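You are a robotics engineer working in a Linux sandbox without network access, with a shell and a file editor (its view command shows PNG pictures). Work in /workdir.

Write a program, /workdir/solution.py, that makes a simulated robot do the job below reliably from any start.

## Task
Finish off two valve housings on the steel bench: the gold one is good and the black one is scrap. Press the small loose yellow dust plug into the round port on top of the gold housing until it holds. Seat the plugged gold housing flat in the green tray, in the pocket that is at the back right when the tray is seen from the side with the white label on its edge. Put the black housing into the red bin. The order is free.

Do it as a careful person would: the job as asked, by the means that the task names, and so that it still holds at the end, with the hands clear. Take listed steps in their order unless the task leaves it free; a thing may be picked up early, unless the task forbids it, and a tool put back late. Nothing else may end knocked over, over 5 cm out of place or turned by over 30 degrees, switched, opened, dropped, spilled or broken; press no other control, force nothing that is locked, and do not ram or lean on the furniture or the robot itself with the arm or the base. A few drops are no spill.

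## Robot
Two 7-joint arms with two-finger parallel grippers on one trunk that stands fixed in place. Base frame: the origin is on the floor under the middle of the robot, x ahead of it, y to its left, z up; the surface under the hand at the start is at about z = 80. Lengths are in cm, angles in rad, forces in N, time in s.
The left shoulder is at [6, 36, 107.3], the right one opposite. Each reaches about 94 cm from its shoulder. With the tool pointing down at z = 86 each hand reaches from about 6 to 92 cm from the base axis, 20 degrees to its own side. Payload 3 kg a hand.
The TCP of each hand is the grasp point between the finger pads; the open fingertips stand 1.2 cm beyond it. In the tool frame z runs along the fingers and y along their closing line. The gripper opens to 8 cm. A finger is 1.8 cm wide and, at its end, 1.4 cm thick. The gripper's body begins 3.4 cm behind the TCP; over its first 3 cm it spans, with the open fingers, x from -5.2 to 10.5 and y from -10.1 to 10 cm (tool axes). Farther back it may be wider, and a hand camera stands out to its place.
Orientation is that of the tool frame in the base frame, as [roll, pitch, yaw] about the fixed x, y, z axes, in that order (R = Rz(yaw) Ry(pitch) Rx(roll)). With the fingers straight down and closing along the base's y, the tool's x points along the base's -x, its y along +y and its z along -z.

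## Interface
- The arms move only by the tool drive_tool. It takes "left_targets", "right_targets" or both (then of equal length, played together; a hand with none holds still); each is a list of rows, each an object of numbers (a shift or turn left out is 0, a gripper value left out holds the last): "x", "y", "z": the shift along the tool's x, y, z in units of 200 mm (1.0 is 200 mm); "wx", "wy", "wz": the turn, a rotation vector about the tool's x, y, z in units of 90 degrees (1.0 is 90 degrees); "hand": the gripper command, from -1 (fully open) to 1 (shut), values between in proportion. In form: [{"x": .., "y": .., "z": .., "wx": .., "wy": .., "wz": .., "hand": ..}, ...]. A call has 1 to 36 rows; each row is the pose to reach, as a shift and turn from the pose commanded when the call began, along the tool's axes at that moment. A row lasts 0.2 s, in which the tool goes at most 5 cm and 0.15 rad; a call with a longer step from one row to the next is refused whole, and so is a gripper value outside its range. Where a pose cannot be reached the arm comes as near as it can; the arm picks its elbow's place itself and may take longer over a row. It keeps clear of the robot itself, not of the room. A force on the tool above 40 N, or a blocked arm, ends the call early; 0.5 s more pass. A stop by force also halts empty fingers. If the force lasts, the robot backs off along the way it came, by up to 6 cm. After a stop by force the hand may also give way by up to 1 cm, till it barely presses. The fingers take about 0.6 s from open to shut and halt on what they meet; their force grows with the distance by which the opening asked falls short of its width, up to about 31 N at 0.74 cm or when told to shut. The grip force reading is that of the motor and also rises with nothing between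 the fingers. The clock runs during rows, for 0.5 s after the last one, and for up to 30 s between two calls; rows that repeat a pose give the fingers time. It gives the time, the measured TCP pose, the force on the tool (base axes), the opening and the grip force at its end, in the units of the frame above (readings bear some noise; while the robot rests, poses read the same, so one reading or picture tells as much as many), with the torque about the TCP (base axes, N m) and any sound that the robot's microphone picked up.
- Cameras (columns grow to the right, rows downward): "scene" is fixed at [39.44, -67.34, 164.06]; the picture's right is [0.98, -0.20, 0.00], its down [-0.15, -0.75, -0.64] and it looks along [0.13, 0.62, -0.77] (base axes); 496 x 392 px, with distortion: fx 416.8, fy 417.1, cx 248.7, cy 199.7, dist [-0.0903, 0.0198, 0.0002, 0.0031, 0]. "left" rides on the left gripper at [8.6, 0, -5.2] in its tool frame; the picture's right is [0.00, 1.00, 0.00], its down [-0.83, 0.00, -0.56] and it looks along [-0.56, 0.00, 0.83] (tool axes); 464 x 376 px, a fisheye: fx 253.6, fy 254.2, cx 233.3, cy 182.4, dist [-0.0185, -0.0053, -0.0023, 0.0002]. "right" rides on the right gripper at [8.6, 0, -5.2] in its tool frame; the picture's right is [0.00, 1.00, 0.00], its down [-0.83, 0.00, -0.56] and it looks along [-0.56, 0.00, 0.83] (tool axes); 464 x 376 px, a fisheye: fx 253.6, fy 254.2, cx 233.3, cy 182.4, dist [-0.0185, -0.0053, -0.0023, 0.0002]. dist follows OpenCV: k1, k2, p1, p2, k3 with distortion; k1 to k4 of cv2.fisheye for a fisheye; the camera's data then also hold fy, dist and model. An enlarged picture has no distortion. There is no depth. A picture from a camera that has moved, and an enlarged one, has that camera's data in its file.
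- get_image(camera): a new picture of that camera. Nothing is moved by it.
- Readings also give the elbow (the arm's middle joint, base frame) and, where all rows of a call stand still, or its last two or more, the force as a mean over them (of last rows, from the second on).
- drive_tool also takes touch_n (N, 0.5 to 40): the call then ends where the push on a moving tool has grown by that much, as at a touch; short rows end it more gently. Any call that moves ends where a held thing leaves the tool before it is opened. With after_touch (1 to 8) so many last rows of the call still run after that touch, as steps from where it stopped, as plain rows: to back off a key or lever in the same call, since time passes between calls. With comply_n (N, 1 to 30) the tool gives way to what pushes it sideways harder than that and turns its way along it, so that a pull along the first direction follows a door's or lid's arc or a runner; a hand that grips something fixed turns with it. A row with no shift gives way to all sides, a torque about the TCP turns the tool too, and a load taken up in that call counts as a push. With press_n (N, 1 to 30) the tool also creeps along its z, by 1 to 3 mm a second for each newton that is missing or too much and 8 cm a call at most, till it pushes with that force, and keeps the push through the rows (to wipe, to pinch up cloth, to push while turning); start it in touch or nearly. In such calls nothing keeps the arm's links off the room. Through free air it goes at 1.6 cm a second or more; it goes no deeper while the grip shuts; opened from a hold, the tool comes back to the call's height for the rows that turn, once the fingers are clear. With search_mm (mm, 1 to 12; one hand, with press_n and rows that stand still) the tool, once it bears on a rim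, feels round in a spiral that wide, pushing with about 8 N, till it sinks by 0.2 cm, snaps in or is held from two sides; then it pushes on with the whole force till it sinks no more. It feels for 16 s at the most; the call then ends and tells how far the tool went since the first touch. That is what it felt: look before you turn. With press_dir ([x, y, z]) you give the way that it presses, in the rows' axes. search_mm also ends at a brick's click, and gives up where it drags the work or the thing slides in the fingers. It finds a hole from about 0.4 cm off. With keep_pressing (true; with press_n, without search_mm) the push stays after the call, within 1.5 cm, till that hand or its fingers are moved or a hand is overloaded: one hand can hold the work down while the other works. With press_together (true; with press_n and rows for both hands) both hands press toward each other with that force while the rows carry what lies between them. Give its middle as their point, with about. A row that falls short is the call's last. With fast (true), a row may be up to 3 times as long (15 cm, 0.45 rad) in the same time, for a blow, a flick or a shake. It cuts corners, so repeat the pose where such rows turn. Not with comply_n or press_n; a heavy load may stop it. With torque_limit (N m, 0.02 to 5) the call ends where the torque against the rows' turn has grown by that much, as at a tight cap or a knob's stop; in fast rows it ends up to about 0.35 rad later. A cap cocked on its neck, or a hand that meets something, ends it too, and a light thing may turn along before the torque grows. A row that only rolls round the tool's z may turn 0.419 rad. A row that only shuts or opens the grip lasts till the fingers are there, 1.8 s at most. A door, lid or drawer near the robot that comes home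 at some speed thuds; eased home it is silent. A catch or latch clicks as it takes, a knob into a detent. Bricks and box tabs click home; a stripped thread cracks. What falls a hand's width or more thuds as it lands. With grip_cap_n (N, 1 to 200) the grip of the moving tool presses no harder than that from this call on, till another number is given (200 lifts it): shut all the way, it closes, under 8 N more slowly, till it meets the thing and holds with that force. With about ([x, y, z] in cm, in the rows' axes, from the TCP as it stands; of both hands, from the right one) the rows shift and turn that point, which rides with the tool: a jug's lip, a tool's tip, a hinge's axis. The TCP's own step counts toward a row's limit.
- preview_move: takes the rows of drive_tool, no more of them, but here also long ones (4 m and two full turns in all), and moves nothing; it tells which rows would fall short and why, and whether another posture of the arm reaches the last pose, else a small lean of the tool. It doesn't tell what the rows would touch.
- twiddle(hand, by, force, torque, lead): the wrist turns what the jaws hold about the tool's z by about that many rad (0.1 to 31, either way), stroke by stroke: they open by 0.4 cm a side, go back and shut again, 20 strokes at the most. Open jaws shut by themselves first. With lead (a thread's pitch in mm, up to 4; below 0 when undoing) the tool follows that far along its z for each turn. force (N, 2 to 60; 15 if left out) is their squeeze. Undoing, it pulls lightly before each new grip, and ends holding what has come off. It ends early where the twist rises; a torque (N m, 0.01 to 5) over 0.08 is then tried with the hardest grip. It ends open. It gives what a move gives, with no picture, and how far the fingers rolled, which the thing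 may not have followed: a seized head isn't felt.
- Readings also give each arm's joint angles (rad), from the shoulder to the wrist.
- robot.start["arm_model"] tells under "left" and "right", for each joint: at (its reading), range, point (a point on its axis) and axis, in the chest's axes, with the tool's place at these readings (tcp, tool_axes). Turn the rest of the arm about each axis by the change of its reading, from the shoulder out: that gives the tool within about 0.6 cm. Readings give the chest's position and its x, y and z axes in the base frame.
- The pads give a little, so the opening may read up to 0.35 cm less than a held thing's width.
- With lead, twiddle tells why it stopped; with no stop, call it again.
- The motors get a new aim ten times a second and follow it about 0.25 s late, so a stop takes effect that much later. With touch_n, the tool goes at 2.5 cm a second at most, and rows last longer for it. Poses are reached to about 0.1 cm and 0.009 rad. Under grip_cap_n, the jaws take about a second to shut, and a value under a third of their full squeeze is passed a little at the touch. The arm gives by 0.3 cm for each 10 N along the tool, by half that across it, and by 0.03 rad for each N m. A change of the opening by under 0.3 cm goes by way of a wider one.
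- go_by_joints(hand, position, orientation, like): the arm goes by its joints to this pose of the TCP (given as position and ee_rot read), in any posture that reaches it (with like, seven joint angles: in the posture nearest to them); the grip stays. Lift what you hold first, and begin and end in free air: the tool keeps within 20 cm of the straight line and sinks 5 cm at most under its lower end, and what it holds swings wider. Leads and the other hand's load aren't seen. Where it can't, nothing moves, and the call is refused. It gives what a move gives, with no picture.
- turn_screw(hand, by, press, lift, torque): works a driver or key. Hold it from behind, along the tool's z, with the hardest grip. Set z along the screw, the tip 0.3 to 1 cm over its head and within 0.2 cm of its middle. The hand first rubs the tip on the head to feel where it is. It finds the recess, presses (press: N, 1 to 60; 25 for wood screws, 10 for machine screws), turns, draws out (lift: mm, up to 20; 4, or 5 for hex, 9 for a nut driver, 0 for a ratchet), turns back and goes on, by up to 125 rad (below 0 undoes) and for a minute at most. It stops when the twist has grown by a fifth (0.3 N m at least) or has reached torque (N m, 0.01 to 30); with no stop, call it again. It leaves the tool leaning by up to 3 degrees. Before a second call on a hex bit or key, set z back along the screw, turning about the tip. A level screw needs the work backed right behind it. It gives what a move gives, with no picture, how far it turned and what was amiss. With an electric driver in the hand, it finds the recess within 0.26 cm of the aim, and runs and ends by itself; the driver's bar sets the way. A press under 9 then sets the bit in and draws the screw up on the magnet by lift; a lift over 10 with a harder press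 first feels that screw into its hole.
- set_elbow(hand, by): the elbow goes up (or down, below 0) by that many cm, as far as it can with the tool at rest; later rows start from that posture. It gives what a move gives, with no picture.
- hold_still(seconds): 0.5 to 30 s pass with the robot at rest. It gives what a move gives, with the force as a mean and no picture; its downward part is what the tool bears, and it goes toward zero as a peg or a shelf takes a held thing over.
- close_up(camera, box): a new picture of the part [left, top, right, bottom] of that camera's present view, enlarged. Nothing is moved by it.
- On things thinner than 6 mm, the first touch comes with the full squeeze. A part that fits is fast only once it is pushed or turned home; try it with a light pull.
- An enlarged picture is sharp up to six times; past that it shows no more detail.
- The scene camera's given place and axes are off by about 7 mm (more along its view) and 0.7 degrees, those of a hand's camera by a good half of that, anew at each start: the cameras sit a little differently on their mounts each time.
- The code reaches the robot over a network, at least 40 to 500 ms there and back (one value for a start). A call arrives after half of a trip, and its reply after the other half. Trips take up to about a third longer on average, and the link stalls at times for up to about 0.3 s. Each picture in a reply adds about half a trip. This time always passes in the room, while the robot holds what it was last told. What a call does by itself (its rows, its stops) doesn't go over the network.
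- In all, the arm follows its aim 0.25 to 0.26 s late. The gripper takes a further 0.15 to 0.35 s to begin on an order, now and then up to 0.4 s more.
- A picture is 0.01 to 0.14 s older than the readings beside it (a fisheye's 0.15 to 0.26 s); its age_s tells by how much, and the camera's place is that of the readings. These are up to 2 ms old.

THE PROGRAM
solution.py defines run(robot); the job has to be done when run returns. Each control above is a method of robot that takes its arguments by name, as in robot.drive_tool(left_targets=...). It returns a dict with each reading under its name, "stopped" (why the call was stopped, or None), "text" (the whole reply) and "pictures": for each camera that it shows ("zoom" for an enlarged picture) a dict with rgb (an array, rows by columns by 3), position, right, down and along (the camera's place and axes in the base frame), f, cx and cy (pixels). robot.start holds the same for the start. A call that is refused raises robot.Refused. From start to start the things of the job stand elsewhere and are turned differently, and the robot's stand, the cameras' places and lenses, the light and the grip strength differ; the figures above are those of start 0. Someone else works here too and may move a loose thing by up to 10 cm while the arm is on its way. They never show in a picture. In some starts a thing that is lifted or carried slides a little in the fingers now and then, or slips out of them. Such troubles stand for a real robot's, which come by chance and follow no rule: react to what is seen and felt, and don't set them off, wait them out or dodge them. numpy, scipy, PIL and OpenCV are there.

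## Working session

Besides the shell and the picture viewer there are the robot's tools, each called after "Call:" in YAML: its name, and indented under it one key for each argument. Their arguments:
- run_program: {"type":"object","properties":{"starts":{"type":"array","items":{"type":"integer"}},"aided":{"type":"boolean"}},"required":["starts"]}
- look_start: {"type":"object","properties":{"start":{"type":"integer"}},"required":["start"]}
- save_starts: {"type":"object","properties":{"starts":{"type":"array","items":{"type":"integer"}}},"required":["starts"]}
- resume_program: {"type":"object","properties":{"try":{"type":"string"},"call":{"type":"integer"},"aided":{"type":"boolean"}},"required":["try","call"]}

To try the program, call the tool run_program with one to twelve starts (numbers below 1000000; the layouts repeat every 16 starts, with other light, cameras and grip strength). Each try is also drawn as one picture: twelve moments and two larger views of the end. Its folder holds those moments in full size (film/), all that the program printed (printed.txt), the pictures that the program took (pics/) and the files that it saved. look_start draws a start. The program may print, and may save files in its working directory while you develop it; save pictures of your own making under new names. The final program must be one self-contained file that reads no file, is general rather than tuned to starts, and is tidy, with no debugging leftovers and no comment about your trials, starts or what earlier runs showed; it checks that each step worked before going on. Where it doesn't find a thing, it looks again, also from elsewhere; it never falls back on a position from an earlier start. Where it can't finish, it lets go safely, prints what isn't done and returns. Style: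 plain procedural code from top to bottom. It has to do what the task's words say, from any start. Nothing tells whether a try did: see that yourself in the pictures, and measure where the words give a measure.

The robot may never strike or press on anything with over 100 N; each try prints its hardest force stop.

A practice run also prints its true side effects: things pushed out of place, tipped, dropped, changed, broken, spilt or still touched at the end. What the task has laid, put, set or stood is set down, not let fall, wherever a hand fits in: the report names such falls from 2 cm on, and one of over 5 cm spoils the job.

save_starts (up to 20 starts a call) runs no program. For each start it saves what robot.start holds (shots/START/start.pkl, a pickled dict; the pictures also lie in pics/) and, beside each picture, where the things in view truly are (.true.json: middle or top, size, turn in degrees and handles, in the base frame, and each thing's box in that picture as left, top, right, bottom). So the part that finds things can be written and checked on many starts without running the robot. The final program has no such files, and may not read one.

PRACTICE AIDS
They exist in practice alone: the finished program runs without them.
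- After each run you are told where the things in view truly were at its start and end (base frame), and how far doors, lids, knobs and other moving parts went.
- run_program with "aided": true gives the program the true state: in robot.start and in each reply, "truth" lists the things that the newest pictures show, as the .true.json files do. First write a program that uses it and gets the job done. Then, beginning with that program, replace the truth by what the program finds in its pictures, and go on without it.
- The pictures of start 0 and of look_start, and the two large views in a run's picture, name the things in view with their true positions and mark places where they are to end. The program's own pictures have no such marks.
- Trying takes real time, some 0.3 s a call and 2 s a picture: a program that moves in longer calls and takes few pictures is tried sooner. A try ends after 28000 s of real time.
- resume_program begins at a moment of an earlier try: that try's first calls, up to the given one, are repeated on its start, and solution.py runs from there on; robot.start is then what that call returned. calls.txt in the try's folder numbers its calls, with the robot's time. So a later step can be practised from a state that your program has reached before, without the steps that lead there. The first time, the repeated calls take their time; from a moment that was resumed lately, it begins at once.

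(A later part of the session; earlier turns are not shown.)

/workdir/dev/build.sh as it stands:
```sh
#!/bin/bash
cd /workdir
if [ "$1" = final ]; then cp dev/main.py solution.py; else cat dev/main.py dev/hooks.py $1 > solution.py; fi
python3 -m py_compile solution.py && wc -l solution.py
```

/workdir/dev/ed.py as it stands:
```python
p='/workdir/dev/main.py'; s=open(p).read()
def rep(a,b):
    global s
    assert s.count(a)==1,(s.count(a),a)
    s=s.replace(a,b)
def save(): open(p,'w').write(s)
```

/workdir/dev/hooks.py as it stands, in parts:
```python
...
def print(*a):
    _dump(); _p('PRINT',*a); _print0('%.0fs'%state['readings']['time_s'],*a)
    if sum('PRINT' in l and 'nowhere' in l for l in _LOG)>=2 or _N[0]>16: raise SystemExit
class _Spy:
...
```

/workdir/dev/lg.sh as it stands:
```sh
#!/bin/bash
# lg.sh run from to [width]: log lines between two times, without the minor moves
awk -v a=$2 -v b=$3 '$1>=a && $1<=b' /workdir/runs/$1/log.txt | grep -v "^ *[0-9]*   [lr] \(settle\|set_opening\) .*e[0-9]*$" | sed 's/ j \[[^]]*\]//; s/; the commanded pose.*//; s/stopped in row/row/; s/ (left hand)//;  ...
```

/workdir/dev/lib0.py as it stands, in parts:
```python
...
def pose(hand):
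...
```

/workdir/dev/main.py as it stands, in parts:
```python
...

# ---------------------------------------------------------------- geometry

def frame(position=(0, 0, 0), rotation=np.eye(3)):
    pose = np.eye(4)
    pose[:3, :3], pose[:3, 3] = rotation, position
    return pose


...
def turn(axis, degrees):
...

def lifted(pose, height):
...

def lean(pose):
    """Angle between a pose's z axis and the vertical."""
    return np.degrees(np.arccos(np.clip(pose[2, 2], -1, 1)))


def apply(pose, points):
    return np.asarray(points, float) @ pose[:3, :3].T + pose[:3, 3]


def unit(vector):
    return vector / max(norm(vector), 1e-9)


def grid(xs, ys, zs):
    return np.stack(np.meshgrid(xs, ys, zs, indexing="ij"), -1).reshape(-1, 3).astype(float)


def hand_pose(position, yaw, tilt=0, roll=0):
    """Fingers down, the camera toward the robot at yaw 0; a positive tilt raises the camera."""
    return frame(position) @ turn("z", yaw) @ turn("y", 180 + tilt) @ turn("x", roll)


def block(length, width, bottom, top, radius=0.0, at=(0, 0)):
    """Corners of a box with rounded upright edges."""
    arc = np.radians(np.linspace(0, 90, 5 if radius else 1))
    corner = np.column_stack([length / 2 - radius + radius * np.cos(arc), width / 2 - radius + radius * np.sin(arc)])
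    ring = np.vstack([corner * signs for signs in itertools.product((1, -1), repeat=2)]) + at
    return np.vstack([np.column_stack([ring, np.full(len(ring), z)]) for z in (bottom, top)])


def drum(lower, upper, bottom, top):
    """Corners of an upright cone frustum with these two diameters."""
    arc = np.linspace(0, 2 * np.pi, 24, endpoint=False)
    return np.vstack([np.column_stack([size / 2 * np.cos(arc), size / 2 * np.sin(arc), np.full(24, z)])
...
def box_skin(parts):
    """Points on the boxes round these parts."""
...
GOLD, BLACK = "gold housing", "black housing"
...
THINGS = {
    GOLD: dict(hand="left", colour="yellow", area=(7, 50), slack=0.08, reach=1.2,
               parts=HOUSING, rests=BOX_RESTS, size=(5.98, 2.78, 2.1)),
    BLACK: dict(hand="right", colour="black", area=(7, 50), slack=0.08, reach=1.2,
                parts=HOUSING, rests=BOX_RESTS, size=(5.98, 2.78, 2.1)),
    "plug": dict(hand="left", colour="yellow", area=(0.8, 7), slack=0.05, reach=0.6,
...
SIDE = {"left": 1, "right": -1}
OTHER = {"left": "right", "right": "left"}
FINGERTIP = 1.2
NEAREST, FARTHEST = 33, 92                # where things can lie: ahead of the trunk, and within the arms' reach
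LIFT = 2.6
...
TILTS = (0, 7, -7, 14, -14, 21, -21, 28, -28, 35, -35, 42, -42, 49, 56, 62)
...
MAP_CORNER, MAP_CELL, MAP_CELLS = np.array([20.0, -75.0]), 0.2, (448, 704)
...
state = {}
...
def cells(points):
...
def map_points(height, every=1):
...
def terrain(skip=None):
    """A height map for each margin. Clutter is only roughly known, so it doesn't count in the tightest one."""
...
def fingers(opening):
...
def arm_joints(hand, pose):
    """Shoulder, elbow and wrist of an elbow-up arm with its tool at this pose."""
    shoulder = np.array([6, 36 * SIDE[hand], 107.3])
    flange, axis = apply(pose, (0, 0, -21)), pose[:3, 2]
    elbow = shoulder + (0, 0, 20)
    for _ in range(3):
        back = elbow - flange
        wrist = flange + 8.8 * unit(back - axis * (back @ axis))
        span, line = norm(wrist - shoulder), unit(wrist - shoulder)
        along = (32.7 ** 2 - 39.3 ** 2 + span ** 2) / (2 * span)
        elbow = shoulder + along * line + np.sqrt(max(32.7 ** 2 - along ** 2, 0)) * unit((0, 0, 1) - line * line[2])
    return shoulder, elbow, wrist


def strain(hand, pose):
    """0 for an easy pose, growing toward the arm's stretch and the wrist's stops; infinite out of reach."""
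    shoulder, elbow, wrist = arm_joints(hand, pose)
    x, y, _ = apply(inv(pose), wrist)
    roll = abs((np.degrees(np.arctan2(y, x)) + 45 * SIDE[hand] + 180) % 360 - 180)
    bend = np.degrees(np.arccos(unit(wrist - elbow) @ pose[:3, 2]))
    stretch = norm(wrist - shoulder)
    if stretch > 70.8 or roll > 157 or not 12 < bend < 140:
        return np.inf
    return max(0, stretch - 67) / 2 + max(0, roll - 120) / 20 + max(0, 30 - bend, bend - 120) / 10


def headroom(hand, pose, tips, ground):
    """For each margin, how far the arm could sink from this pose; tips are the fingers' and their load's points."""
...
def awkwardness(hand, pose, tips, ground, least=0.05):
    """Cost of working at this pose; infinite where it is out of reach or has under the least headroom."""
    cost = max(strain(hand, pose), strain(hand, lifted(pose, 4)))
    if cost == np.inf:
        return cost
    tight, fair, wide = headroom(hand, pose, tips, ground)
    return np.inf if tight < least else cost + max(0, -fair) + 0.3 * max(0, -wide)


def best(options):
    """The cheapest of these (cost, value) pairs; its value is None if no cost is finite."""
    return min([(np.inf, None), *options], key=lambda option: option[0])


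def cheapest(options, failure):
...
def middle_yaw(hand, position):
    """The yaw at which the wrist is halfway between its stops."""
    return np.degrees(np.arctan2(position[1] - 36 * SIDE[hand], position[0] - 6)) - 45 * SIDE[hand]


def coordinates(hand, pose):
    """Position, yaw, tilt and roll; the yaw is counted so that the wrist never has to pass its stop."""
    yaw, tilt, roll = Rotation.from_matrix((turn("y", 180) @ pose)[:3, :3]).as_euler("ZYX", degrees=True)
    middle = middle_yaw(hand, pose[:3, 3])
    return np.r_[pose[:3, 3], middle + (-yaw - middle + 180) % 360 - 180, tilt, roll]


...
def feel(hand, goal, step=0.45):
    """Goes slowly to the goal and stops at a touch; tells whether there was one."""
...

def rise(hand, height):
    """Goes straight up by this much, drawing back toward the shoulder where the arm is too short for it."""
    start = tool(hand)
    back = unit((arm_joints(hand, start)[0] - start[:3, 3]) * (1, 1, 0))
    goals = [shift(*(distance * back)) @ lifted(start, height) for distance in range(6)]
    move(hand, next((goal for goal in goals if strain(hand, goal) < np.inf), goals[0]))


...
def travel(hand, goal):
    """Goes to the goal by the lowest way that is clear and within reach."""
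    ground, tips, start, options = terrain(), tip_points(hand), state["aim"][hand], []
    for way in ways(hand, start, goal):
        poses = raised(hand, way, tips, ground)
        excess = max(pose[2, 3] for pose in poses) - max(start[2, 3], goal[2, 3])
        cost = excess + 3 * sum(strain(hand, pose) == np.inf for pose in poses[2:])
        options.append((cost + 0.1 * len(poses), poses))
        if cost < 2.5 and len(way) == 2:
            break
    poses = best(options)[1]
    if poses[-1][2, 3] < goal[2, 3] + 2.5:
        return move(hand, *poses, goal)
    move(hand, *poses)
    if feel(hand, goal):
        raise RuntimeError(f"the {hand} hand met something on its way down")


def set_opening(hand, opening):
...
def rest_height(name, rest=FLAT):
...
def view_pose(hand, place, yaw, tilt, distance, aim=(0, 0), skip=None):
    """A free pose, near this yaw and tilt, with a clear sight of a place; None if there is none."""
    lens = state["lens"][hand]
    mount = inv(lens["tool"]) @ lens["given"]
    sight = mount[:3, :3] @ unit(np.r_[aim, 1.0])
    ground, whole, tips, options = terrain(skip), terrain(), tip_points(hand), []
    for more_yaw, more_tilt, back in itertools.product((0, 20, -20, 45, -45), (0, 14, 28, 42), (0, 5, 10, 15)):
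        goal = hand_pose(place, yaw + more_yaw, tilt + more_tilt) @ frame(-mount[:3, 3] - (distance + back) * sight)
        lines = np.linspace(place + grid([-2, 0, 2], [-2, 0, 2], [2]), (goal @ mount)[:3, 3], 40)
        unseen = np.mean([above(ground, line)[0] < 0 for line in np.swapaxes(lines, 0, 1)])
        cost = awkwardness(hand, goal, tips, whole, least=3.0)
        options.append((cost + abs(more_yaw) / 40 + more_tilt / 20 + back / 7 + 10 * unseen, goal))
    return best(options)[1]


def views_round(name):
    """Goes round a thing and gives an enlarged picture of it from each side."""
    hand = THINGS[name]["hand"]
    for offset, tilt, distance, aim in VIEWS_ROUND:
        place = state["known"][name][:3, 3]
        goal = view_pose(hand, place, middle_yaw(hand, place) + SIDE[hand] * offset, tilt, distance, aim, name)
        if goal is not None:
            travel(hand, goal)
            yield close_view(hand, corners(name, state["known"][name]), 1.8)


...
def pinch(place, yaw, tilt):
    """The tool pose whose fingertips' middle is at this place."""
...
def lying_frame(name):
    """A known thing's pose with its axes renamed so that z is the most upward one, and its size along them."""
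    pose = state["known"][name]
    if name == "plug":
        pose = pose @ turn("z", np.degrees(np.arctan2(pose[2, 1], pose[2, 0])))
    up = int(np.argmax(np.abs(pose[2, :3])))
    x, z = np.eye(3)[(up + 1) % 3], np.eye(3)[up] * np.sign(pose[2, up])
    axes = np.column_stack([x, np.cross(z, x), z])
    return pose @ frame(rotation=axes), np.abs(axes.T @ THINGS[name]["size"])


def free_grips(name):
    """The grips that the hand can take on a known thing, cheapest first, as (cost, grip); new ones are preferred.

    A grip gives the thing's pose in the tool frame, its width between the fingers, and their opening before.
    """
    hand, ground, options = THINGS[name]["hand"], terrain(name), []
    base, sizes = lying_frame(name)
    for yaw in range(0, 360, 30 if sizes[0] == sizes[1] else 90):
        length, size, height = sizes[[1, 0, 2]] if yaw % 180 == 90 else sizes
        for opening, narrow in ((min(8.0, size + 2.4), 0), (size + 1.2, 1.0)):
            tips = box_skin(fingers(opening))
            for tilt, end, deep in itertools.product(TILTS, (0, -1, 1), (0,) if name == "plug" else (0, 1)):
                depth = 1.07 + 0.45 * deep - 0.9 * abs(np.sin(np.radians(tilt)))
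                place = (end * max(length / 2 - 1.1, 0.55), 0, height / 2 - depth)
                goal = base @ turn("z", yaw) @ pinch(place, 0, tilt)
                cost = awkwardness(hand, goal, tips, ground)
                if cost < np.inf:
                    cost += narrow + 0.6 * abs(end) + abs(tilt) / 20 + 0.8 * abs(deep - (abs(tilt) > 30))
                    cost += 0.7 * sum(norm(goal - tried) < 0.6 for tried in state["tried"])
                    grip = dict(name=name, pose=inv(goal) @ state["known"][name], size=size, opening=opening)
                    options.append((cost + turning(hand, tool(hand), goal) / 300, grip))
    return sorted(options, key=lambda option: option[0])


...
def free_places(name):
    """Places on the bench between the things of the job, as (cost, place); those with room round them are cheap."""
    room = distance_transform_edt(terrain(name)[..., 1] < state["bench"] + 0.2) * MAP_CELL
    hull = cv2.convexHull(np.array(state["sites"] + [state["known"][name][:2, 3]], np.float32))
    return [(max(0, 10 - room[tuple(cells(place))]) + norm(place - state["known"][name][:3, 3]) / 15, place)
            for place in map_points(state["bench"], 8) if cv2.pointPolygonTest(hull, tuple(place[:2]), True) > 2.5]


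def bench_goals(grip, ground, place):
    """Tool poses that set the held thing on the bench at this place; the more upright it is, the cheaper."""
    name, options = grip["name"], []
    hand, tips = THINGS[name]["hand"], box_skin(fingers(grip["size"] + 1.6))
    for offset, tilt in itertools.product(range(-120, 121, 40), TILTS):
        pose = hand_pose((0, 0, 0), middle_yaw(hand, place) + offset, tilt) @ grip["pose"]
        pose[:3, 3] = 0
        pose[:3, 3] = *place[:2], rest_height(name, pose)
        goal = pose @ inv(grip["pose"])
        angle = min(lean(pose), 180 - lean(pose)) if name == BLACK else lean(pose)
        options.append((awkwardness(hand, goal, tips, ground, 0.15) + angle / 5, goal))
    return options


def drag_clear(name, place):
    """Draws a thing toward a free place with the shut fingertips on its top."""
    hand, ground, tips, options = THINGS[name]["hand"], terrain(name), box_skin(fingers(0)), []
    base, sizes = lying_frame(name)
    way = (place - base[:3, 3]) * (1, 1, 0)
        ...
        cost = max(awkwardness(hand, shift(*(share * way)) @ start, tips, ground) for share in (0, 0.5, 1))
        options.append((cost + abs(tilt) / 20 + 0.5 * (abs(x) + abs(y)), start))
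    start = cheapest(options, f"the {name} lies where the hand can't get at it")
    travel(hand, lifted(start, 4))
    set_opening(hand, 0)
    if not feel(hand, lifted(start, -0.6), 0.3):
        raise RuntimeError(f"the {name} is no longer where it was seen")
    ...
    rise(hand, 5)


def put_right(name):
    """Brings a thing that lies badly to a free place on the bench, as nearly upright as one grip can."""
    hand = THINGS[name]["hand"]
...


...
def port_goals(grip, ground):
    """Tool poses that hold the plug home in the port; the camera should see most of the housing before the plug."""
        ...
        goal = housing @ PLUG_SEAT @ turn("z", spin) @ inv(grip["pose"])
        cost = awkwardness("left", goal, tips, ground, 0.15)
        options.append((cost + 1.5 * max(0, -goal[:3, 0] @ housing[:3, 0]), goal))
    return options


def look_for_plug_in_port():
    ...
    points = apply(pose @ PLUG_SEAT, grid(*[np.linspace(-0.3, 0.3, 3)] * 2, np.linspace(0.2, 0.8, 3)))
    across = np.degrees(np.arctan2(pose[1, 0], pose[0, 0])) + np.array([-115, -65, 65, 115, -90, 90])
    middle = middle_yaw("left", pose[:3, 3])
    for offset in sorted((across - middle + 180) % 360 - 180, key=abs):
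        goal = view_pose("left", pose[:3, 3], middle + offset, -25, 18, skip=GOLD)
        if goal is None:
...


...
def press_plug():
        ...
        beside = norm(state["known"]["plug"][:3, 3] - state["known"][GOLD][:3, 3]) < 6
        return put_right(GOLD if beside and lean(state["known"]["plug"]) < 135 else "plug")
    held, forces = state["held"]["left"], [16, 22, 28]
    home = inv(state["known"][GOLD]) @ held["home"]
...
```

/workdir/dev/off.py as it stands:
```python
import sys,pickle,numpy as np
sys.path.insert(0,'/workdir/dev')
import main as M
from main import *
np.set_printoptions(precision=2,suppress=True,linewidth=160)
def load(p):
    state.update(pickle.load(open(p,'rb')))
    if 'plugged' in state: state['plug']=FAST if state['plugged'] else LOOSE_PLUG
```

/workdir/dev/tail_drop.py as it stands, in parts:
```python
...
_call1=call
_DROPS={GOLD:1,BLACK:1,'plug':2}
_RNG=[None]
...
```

```bash
cd /workdir; dev/lg.sh 025_start40 300 480 260| grep -v "spot gold\|go_to_look\|spot plug" | tail -42;  grep -h "blocked\|at its end" runs/025_start40/log.txt | cut -c1-140
```

```text
  335   l rise 4 [43.1 8.5 84.3 -113.6 -32.3 0.1] w 1.3 e1
  335 #51 measure_load plug [42.66 7.95 83.34][66 84 1] S0.73 err[0.3 0.7 0] T(145.0,91)  inhand [-0.03 -0.2 1.2][0 -51 -179]
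  340   l travel 20 [48.6 0.8 86.6 -207.7 -6.2 -0.5] w 1.3 e2
  345   l travel 20 [52.1 -3.5 85.7 -264.6 51.5 -1.5] w 1.3 e33
  345 #52 confirm gold [51.1 -4.92 81.12][-166 0 0] S0.76 err[-0.1 0.2 0] T(-166.0,0)  
  347   l press_plug 3 [52 -3.5 85.2 -265.1 51.4 -1.6] w 1.3 e33
  370   l press_plug 5 [52.1 -3.3 84 94.4 52 -2.1] w 1.2 F [-2 -1 9] e36 !! the left tool went since the first touch: [0.0, 0.25, -0.01]
  370 #53 confirm gold [51.09 -4.78 81.12][-162 0 0] S1.00 err[0 0.2 0] T(-162.0,0)  
  372   l plug_holds 3 [52.3 -3.3 84.4 -264.5 51.8 -2.3] w 1.2 e36
  372 PRINT Could not press the plug into the gold housing this time: the left hand did not get to its goal (it is not where it was sent)
  377   l travel 20 [48.6 1 87 -205.1 -8.3 -0.2] w 1.2 e18
  382   l travel 22 [42.9 8 86.9 -112.9 -42.2 0.1] w 1.2 e23
  384   l feel 9 [43 7.9 84.2 -113 -42.2 0.1] w 1.19 e24
  387   l feel 20 [43 7.9 82.8 -113 -42.2 0.1] w 1.19 e24 !! row 9: TOUCH
  390   l rise 4 [43.1 8 87.7 -112.9 -42 0] w 2.75 e23
  396   l travel 20 [53.1 9.7 110.5 -14.4 7.4 0] w 8.0 e1
  398   l travel 5 [55 9.9 113.8 0 14.7 -0.1] w 8.0 e4
  407   l travel 13 [53.9 2 94.2 -52.1 -10.2 0] w 8.0 e2
  407 #55 measure gold [51.16 -4.83 81.14][18 0 0] S1.00 err[-0.1 0.2 0] T(-162.0,0)  
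  412   l travel 13 [55.1 10.1 114 0 15.1 0.2] w 8.0 e1
  416   l travel 12 [44.3 13.3 93.8 -49.2 -10.2 0.3] w 8.0 e1
  416 #57 measure plug [42.06 6.61 80.83][-123 86 -180] S0.92 err[-0.1 0.2 0.1] T(148.0,93)  
  423   l travel 15 [42.6 7.6 86.2 -123.2 -32.2 -0.2] w 3.58 e0
  423 #58 confirm plug [42.13 6.53 80.81][-123 86 180] S1.00 err[-0.1 0.1 0.1] T(148.0,93)  
  425   l grasp 3 [42.6 7.5 85.2 -122.7 -32.2 -0.2] w 3.58 e0
  428   l feel 10 [42.7 7.4 82 -122.7 -32.2 -0.2] w 3.58 e1
  428 #59 confirm plug [42.12 6.48 80.84][-123 86 180] S1.00 err[-0.1 0.1 0.1] T(148.0,93)  
  434   l squeeze 4 [42.7 7.4 81.7 -122.5 -31.8 0.2] w 1.34 e1 !! row 3: the held thing left the tool
  436   l rise 4 [42.7 7.4 84.3 -122.5 -31.8 0.2] w 1.34 e1
  436 #60 measure_load plug [41.77 6.29 83.39][-124 86 178] S1.00 err[-0.3 -0.2 0.1] T(148.0,92)  inhand [-0.68 -0.17 1.52][0 -62 180]
  441   l travel 20 [48.8 10.9 87.6 -57 25.3 0.2] w 1.34 e3
  446   l travel 20 [48.6 11 87.6 72.5 25 0] w 1.34 e2
  450   l travel 20 [49.7 7.2 87.9 2.7 35.1 -0.1] w 1.34 e3
  455   l travel 20 [50.7 2.5 87.9 -115.1 47 0.3] w 1.34 e1
  460   l travel 20 [51.8 -2.2 88.8 -232.1 59.1 0] w 1.33 e31
  463   l travel 8 [51.9 -3.3 86.2 -262 62.1 -0.1] w 1.33 e32
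  463 #61 confirm gold [51.23 -4.74 81.13][-162 0 0] S0.84 err[-0.1 0.3 0] T(-162.0,0)  
  465   l press_plug 3 [52.1 -3.1 85.8 -262 62.1 -0.1] w 1.33 e32
  467 PRINT Could not press the plug into the gold housing this time: the left hand did not get to its goal (row 3: the arm was blocked (forearm on something outside)
  472   l travel 20 [48.6 1.1 87.7 -207.1 -6.8 -0.1] w 1.33 e16 !! stops so far: 1
  477   l travel 19 [43.1 7.5 87.1 -122.5 -31.4 0.3] w 1.33 F [-2 1 0] e16 !! stops so far: 1
  479   l feel 8 [43 7.5 84.2 -122.5 -31.4 0.3] w 1.33 e17 !! stops so far: 1
  467   l settle 3 [52.3 -3.1 86.6 -262.3 62.1 0.3] w 1.33 F [0 0 0] j [-0.5 1.3 1 1.8 -2.6 -0.2 -2] e32 !! the left forearm leant on someth
  467 PRINT Could not press the plug into the gold housing this time: the left hand did not get to its goal (stopped in row 3 (left hand): t
```

```bash
cd /workdir; grep -h DROP runs/025_start39/log.txt; cat > dev/t13.py <<'E'
from off import *
import re,glob
def wrist_angles(hand,pose):
    shoulder, elbow, wrist = arm_joints(hand, pose)
    x, y, _ = apply(inv(pose), wrist)
    roll = (np.degrees(np.arctan2(y, x)) + 45 * SIDE[hand] + 180) % 360 - 180
    fore=unit(wrist-elbow)
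    bend = np.degrees(np.arccos(fore @ pose[:3, 2]))
    a=unit(np.cross(elbow-shoulder,fore)); b=unit(np.cross(fore,pose[:3,2]))
    sw=np.degrees(np.arctan2(np.cross(a,b)@fore,a@b))
    return sw,bend,roll
rows=[]
for f in glob.glob('/workdir/runs/02[45]_*/log.txt'):
    for l in open(f):
        m=re.match(r' *(\d+)   ([lr]) (\w+) \d+ \[([^]]*)\].* j \[([^]]*)\] e(\d+)',l)
        if m and m[3] in('travel','feel'):
            h={'l':'left','r':'right'}[m[2]]; c=np.array(m[4].split(),float); j=np.degrees(np.array(m[5].split(),float))
            T=hand_pose(c[:3],*c[3:]); rows.append((f[14:25],int(m[1]),h,c,j,int(m[6]),wrist_angles(h,T),c[3]-middle_yaw(h,c[:3])))
seen=set()
for r in sorted(rows,key=lambda r:-abs(r[6][0])):
    key=(r[0],round(r[6][0]/10),round(r[3][3]/20))
    if key in seen or abs(r[6][0])<55: continue
    seen.add(key); print(r[0],r[1],r[2][0],r[3][:5].round(),'j567',r[4][4:].round(),'e',r[5],'model',np.round(r[6]),'dyaw %.0f'%r[7])
E
cd dev; python3 t13.py | head -50
```

```text
   56 DROP black housing [53 -28.2 98.2]
025_start40 278 l [  41.    8.   82. -204.   46.] j567 [-155.   29.  -17.] e 3 model [149.  17.  23.] dyaw -120
025_start40 460 l [  52.   -2.   89. -232.   59.] j567 [-160.   23.  -80.] e 31 model [-147.   18.   72.] dyaw -147
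025_start40 273 l [  41.    8.   86. -203.   46.] j567 [-149.   23.  -17.] e 1 model [140.  12.  14.] dyaw -120
025_start40 564 l [52. -3. 84. 91. 64.] j567 [115.  52.  23.] e 1 model [-108.   46.   80.] dyaw 176
025_start40 463 l [  52.   -3.   86. -262.   62.] j567 [-155.  -11. -115.] e 32 model [-104.   43.   88.] dyaw -176
025_start40 345 l [  52.   -4.   86. -265.   52.] j567 [ -69.    6. -206.] e 33 model [-87.  38. 102.] dyaw -179
025_start38 1044 l [  52.   18.   82. -146.   49.] j567 [-92.  34. -29.] e 5 model [85. 43.  3.] dyaw -79
025_start38 975 l [  52.   16.   82. -147.   48.] j567 [-92.  34. -29.] e 4 model [85. 43.  2.] dyaw -79
025_start38 671 l [  52.   13.   82. -151.   49.] j567 [-92.  34. -29.] e 4 model [84. 43.  1.] dyaw -79
025_start37 257 l [63.  9. 86. 91. 62.] j567 [80. 52. 40.] e 3 model [-78.  62.  95.] dyaw 161
025_start37 272 l [63.  9. 86. 89. 62.] j567 [80. 57. 40.] e 3 model [-77.  63.  95.] dyaw 160
025_start41 314 l [  51.   -5.   84. -148.   64.] j567 [-74.  63. -34.] e 1 model [72. 71. -1.] dyaw -61
025_start43 623 l [  58.   -9.   82. -165.   49.] j567 [-86.  46. -52.] e 3 model [ 71.  45. -20.] dyaw -80
025_start37 354 l [62.  8. 86. 82. 62.] j567 [69. 57. 40.] e 3 model [-71.  69.  96.] dyaw 153
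025_start40 214 l [ 47.   8.  82. -82. -32.] j567 [  86.   23. -132.] e 1 model [-68.  26. -66.] dyaw -3
025_start43 709 l [60. 13. 84. 78. 65.] j567 [69. 69. 34.] e 2 model [-68.  76.  89.] dyaw 146
025_start44 261 l [ 53.   2.  82. -70. -32.] j567 [  6.  -6. -52.] e 14 model [-65.  18. -47.] dyaw 11
025_start40 210 l [ 47.   8.  86. -83. -32.] j567 [  74.   23. -120.] e 1 model [-61.  28. -59.] dyaw -4
025_start40 387 l [  43.    8.   83. -113.  -42.] j567 [  0.  17. -97.] e 24 model [-60.  51. -89.] dyaw -31
```

```bash
cd /workdir/dev; python3 - <<'E'
from ed import *
rep('''def strain(hand, pose):
    """0 for an easy pose, growing toward the arm's stretch and the wrist's stops; infinite out of reach."""
    shoulder, elbow, wrist = arm_joints(hand, pose)
    x, y, _ = apply(inv(pose), wrist)
    roll = abs((np.degrees(np.arctan2(y, x)) + 45 * SIDE[hand] + 180) % 360 - 180)
    bend = np.degrees(np.arccos(unit(wrist - elbow) @ pose[:3, 2]))
    stretch = norm(wrist - shoulder)
    if stretch > 70.8 or roll > 157 or not 12 < bend < 140:
        return np.inf
    return max(0, stretch - 67) / 2 + max(0, roll - 120) / 20 + max(0, 30 - bend, bend - 120) / 10
''','''def arm_state(hand, pose):
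    """The arm's stretch and its wrist's three angles: the forearm's swivel, the bend, and the tool's roll."""
    shoulder, elbow, wrist = arm_joints(hand, pose)
    forearm = unit(wrist - elbow)
    swivel = angle_between(across(shoulder - elbow, forearm), across(pose[:3, 2], forearm))
    roll = wrapped(azimuth(apply(inv(pose), wrist)) + 45 * SIDE[hand])
    return norm(wrist - shoulder), swivel, angle_between(forearm, pose[:3, 2]), roll


def strain(hand, pose):
    """0 for an easy pose, growing toward the arm's stretch and the wrist's stops; infinite out of reach."""
    stretch, swivel, bend, roll = arm_state(hand, pose)
    if stretch > 70.8 or swivel > 110 or not 12 < bend < 140 or abs(roll) > 157:
        return np.inf
    return (max(0, stretch - 67) / 2 + max(0, swivel - 70) / 20 + max(0, 30 - bend, bend - 120) / 10
            + max(0, abs(roll) - 120) / 20)
''')
rep('''        back = elbow - flange
        wrist = flange + 8.8 * unit(back - axis * (back @ axis))
''','''        wrist = flange + 8.8 * across(elbow - flange, axis)
''')
rep('''np.sqrt(max(32.7 ** 2 - along ** 2, 0)) * unit((0, 0, 1) - line * line[2])''','''np.sqrt(max(32.7 ** 2 - along ** 2, 0)) * across(UP, line)''')
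rep('''def lean(pose):
    """Angle between a pose's z axis and the vertical."""
    return np.degrees(np.arccos(np.clip(pose[2, 2], -1, 1)))


def apply(pose, points):
    return np.asarray(points, float) @ pose[:3, :3].T + pose[:3, 3]


def unit(vector):
    return vector / max(norm(vector), 1e-9)
''','''def apply(pose, points):
    return np.asarray(points, float) @ pose[:3, :3].T + pose[:3, 3]


def unit(vector):
    return vector / max(norm(vector), 1e-9)


def across(vector, axis):
    """The direction of the part of a vector that is square to a unit axis."""
    return unit(vector - axis * (vector @ axis))


def angle_between(first, second):
    return np.degrees(np.arccos(min(1.0, max(-1.0, first @ second))))


def lean(pose):
    return angle_between(pose[:3, 2], UP)


def azimuth(vector):
    return np.degrees(np.arctan2(vector[1], vector[0]))


def wrapped(angle, middle=0):
    return middle + (angle - middle + 180) % 360 - 180
''')
rep('''# ---------------------------------------------------------------- geometry

''','''# ---------------------------------------------------------------- geometry

UP = np.array([0.0, 0.0, 1.0])


''')
rep('''    return np.degrees(np.arctan2(position[1] - 36 * SIDE[hand], position[0] - 6)) - 45 * SIDE[hand]''',
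    '''    return azimuth(position - SHOULDER[hand]) - 45 * SIDE[hand]''')
rep('''    middle = middle_yaw(hand, pose[:3, 3])
    return np.r_[pose[:3, 3], middle + (-yaw - middle + 180) % 360 - 180, tilt, roll]''',
'''    return np.r_[pose[:3, 3], wrapped(-yaw, middle_yaw(hand, pose[:3, 3]) + arm_state(hand, pose)[3]), tilt, roll]''')
rep('''    shoulder = np.array([6, 36 * SIDE[hand], 107.3])
    flange, axis = apply(pose, (0, 0, -21)), pose[:3, 2]
    elbow = shoulder + (0, 0, 20)
''','''    shoulder, flange, axis = SHOULDER[hand], apply(pose, (0, 0, -21)), pose[:3, 2]
    elbow = shoulder + 20 * UP
''')
rep('''FINGERTIP = 1.2
''','''SHOULDER = {hand: np.array([6, 36 * side, 107.3]) for hand, side in SIDE.items()}
FINGERTIP = 1.2
''')
rep('''    back = unit((arm_joints(hand, start)[0] - start[:3, 3]) * (1, 1, 0))''','''    back = across(SHOULDER[hand] - start[:3, 3], UP)''')
rep('''    across = np.degrees(np.arctan2(pose[1, 0], pose[0, 0])) + np.array([-115, -65, 65, 115, -90, 90])
    middle = middle_yaw("left", pose[:3, 3])
    for offset in sorted((across - middle + 180) % 360 - 180, key=abs):
''','''    yaws = azimuth(pose[:3, 0]) + np.array([-115, -65, 65, 115, -90, 90])
    middle = middle_yaw("left", pose[:3, 3])
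    for offset in sorted(wrapped(yaws - middle), key=abs):
''')
rep('''turn("z", np.degrees(np.arctan2(pose[2, 1], pose[2, 0])))''','''turn("z", azimuth(pose[2]))''')
# tried poses
rep('''    """Cost of working at this pose; infinite where it is out of reach or has under the least headroom."""
    cost = max(strain(hand, pose), strain(hand, lifted(pose, 4)))
    if cost == np.inf:
        return cost
''','''    """Cost of working at this pose; infinite out of reach, under the least headroom, or after three tries there."""
    tries = sum(count for other, count in state["tried"]
                if norm(pose[:3, 3] - other[:3, 3]) < 2 and norm(pose[:3, :3] - other[:3, :3]) < 0.6)
    cost = max(strain(hand, pose), strain(hand, lifted(pose, 4))) + 0.7 * tries
    if cost == np.inf or tries >= 3:
        return np.inf
''')
rep('''                    cost += 0.7 * sum(norm(goal - tried) < 0.6 for tried in state["tried"])
''','')
save()
E
grep -n "tried" main.py
```

```text
314:    tries = sum(count for other, count in state["tried"]
1072:    state["tried"].append(state["known"][guide] @ approach)
1430:                 known={}, filled=[], sites=[], tried=[], plug=LOOSE_PLUG, bench=80.0,
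```

```bash
cd /workdir/dev; python3 - <<'E'
from ed import *
rep('''    """Cost of working at this pose; infinite out of reach, under the least headroom, or after three tries there."""
    tries = sum(count for other, count in state["tried"]
                if norm(pose[:3, 3] - other[:3, 3]) < 2 and norm(pose[:3, :3] - other[:3, :3]) < 0.6)
    cost = max(strain(hand, pose), strain(hand, lifted(pose, 4))) + 0.7 * tries
    if cost == np.inf or tries >= 3:
        return np.inf
''','''    """Cost of working at this pose; infinite where it is out of reach or has under the least headroom."""
    cost = max(strain(hand, pose), strain(hand, lifted(pose, 4)))
    if cost == np.inf:
        return cost
''')
rep('''def best(options):
''','''def staleness(pose):
    """Cost of a tool pose for the times that it was tried before; infinite from three on."""
    tries = sum(norm(pose[:3, 3] - other[:3, 3]) < 2 and norm(pose[:3, :3] - other[:3, :3]) < 0.6
                for other in state["tried"])
    return 0.7 * tries if tries < 3 else np.inf


def best(options):
''')
rep('''    if feel(hand, goal):
        raise RuntimeError(f"the {hand} hand met something on its way down")
''','''    descend(hand, goal)
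''')
rep('''def rise(hand, height):
''','''def descend(hand, goal):
    """Goes slowly down to the goal; a touch on the way rules that pose out from then on."""
    if feel(hand, goal):
        state["tried"] += state["tried"][-1:] * 2
        raise RuntimeError(f"the {hand} hand met something on its way down")


def rise(hand, height):
''')
save()
E
grep -n "feel(\|descend(" main.py
```

```text
442:def feel(hand, goal, step=0.45):
447:def descend(hand, goal):
449:    if feel(hand, goal):
506:    descend(hand, goal)
1090:    if feel(hand, lifted(state["known"][guide] @ approach, 0.3)):
1133:    feel(hand, lifted(goal, -1.0), 0.2)
1175:    if not feel(hand, lifted(start, -0.6), 0.3):
1255:    if not feel("right", lifted(goal, 1.5)):
1256:        feel("right", lowest, 0.15)
1311:    feel("left", lifted(start, -0.15), 0.12)
1398:        feel("left", lifted(goal, -0.5), 0.15)
```

```bash
cd /workdir/dev; python3 - <<'E'
from ed import *
rep('''        state["tried"] += state["tried"][-1:] * 2
''','''        state["tried"] += [goal] * 3
''')
rep('''    """Cost of a tool pose for the times that it was tried before; infinite from three on."""
    tries = sum(norm(pose[:3, 3] - other[:3, 3]) < 2 and''','''    """Cost of a tool pose for the times that it was tried before, at any height; infinite from three on."""
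    tries = sum(norm(pose[:2, 3] - other[:2, 3]) < 2 and''')
rep('''    if feel(hand, lifted(state["known"][guide] @ approach, 0.3)):
        raise RuntimeError(f"the hand met something on its way down to the {name}")
''','''    descend(hand, lifted(state["known"][guide] @ approach, 0.3))
''')
rep('''                cost = awkwardness(hand, goal, tips, ground)
                if cost < np.inf:
''','''                cost = awkwardness(hand, goal, tips, ground) + staleness(goal)
                if cost < np.inf:
''')
rep('''                depth = 1.07 + 0.45 * deep - 0.9 * abs(np.sin(np.radians(tilt)))
                place = (end * max(length / 2 - 1.1, 0.55), 0, height / 2 - depth)
''','''                slant = np.radians(abs(tilt))
                depth = 1.07 + 0.45 * deep - 0.9 * np.sin(slant)
                place = (end * max(length / 2 - 1.1, 0.9 * np.cos(slant) - 0.24), 0, height / 2 - depth)
''')
rep('''        cost = awkwardness(hand, goal, tips, whole, least=3.0)
''','''        cost = awkwardness(hand, goal, tips, whole, least=3.0) + staleness(goal)
''')
rep('''def bench_goals(grip, ground, place):
    """Tool poses that set the held thing on the bench at this place; the more upright it is, the cheaper."""
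    name, options = grip["name"], []
    hand, tips = THINGS[name]["hand"], box_skin(fingers(grip["size"] + 1.6))
    for offset, tilt in itertools.product(range(-120, 121, 40), TILTS):
        pose = hand_pose((0, 0, 0), middle_yaw(hand, place) + offset, tilt) @ grip["pose"]
        pose[:3, 3] = 0
        pose[:3, 3] = *place[:2], rest_height(name, pose)
        goal = pose @ inv(grip["pose"])
        angle = min(lean(pose), 180 - lean(pose)) if name == BLACK else lean(pose)
        options.append((awkwardness(hand, goal, tips, ground, 0.15) + angle / 5, goal))
    return options
''','''def outlook(name, pose, ground):
    """Cost of leaving a thing so. A plug that can't stand should lie where a steep grip gets at its head."""
    if name == "plug" and lean(pose) > 6:
        steep = pinch(pose[:3, 3], azimuth(-pose[:3, 2]), -32)
        return 6 + abs(lean(pose) - 94) / 5 + awkwardness("left", steep, box_skin(fingers(3.6)), ground)
    return (min(lean(pose), 180 - lean(pose)) if name == BLACK else lean(pose)) / 5


def bench_goals(grip, ground, place):
    """Tool poses that set the held thing on the bench at this place."""
    name, options = grip["name"], []
    hand, tips = THINGS[name]["hand"], box_skin(fingers(grip["size"] + 1.6))
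    for offset, tilt in itertools.product(range(-120, 121, 40), TILTS):
        pose = hand_pose((0, 0, 0), middle_yaw(hand, place) + offset, tilt) @ grip["pose"]
        pose[:3, 3] = 0
        pose[:3, 3] = *place[:2], rest_height(name, pose)
        goal = pose @ inv(grip["pose"])
        cost = awkwardness(hand, goal, tips, ground, 0.15) + staleness(goal)
        options.append((cost + outlook(name, pose, ground) if cost < np.inf else cost, goal))
    return options
''')
rep('''        options.append((cost + abs(tilt) / 20 + 0.5 * (abs(x) + abs(y)), start))
''','''        options.append((cost + staleness(start) + abs(tilt) / 20 + 0.5 * (abs(x) + abs(y)), start))
''')
rep('''    travel(hand, lifted(start, 4))
    set_opening(hand, 0)
''','''    state["tried"].append(start)
    travel(hand, lifted(start, 4))
    set_opening(hand, 0)
''')
rep('''        cost = awkwardness("left", goal, tips, ground, 0.15)
        options.append((cost + 1.5 * max(0''','''        cost = awkwardness("left", goal, tips, ground, 0.15) + staleness(goal)
        options.append((cost + 1.5 * max(0''')
rep('''    state["tried"].append(state["known"][guide] @ approach)
''','''    state["tried"] += [state["known"][guide] @ approach, grip["home"] @ inv(grip["pose"])]
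''')
save()
E
cat > t14.py <<'E'
# is a steep press feasible, and the direct route for a lying plug, over the bench?
from off import *
import glob,time,pickle
for run in sys.argv[1:]:
    load(glob.glob('/workdir/runs/%s/state1.pkl'%run)[0])
    cases=pickle.load(open('/workdir/runs/%s/cases.pkl'%run,'rb'))
    k=[c for c in cases if c['who']=='measure' and c['name']=='plug'][0]['state']
    state.update(k); state['tried']=[]; state['held']={'left':None,'right':None}
    G=state['known'][GOLD]; print(run,'gold',G[:2,3],'tray',state['known']['tray'][:2,3],'bin',state['known']['bin'][:2,3])
    state['known'].pop('plug',None)
    ground=terrain('plug')
    lying=frame((50,20,80.72))@turn('y',94)
    gp=inv(pinch((50.54,20,80.72),180,-32))@lying
    grip=dict(name='plug',pose=gp,size=1.18)
    for x in range(70,38,-5):
        row=[]
        for y in range(25,-21,-5):
            worst=0
            for yaw in (0,90,180,270):
                state['known'][GOLD]=frame((x,y,81.05))@turn('z',yaw)
                worst=max(worst,best(port_goals(grip,ground))[0])
            row.append('%4.1f'%worst)
        print(x,' '.join(row))
E
python3 t14.py 025_start38 025_start37
```

```text
025_start38 gold [59.65  2.3 ] tray [71.37 14.76] bin [ 54.   -23.45]
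70  3.9  inf  inf  inf  inf  inf  inf 11.3  inf  inf
65  2.3  1.6  1.5  inf  inf  inf  6.0 10.4  inf  inf
60  0.8  0.8  1.0  1.2  1.5  4.2  7.2  inf  inf  inf
55  0.8  0.3  0.2  0.5  0.8  3.0  4.5  inf  inf  inf
50  0.2  0.2  0.2  0.2  0.7  1.1  1.2  inf  inf  inf
45  0.2  0.2  0.2  0.2  0.4  0.5  1.0 13.5  inf  inf
40  0.2  0.2  0.2  0.2  0.2  0.2  0.4  0.9  0.8  0.8
025_start37 gold [61.67  7.78] tray [82.32  9.95] bin [ 56.81 -28.33]
70  6.9  0.8  2.7  1.5  1.1  1.0  1.3  2.2  5.5  inf
65  0.8  1.3  4.7  0.4  0.7  1.3  1.2  1.6 12.6  inf
60  0.3  0.7  1.0  0.2  0.2  1.6  1.2  0.8  inf  inf
55  0.2  0.2  0.2  0.2  0.3  0.9  0.7  0.7  inf  inf
50  0.2  0.2  0.2  0.2  0.2  0.7  0.5  1.3  8.0  inf
45  0.2  0.2  0.2  0.2  0.2  0.2  0.5  0.8  2.8 14.6
40  0.2  0.2  0.2  0.2  0.2  0.2  0.2  0.2  0.7  0.7
```

```bash
cd /workdir/dev; python3 - <<'E'
from ed import *
rep('''    room = distance_transform_edt(terrain(name)[..., 1] < state["bench"] + 0.2) * MAP_CELL
    hull = cv2.convexHull(np.array(state["sites"] + [state["known"][name][:2, 3]], np.float32))
    return [(max(0, 10 - room[tuple(cells(place))]) + norm(place - state["known"][name][:3, 3]) / 15, place)
            for place in map_points(state["bench"], 8) if cv2.pointPolygonTest(hull, tuple(place[:2]), True) > 2.5]
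''','''    heights, now = terrain(name)[..., 1] - state["bench"], state["known"][name][:3, 3]
    low, tall = (distance_transform_edt(heights < limit) * MAP_CELL for limit in (0.2, 5))
    cramped = np.maximum(0, 10 - low) + np.maximum(0, 20 - tall) / 2
    hull = cv2.convexHull(np.array(state["sites"] + [now[:2]], np.float32))
    return [(cramped[tuple(cells(place))] + norm(place - now) / 15, place)
            for place in map_points(state["bench"], 8) if cv2.pointPolygonTest(hull, tuple(place[:2]), True) > 2.5]
''')
rep('''        return put_right(GOLD if beside and lean(state["known"]["plug"]) < 135 else "plug")
''','''        order = [name for name in ((GOLD, "plug") if beside else ("plug", GOLD)) if name != state["shifted"]]
        return put_right(order[0])
''')
rep('''    hand = THINGS[name]["hand"]
    place = cheapest(free_places(name)''','''    hand, state["shifted"] = THINGS[name]["hand"], name
    place = cheapest(free_places(name)''')
rep('''known={}, filled=[], sites=[], tried=[], plug''','''known={}, filled=[], sites=[], tried=[], shifted=None, plug''')
rep('''"""Brings a thing that lies badly to a free place on the bench, as nearly upright as one grip can."""''','''"""Brings a thing that lies badly to a free place on the bench, in as useful a pose as one grip can."""''')
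save()
E
sed -i "s/_DROPS={GOLD:1,BLACK:1,'plug':2}/_DROPS={GOLD:2,BLACK:0,'plug':3}/" tail_drop.py
sed -i 's/_N\[0\]>16/_N[0]>18/' hooks.py; ./build.sh dev/tail_drop.py
```

```text
1586 solution.py
```

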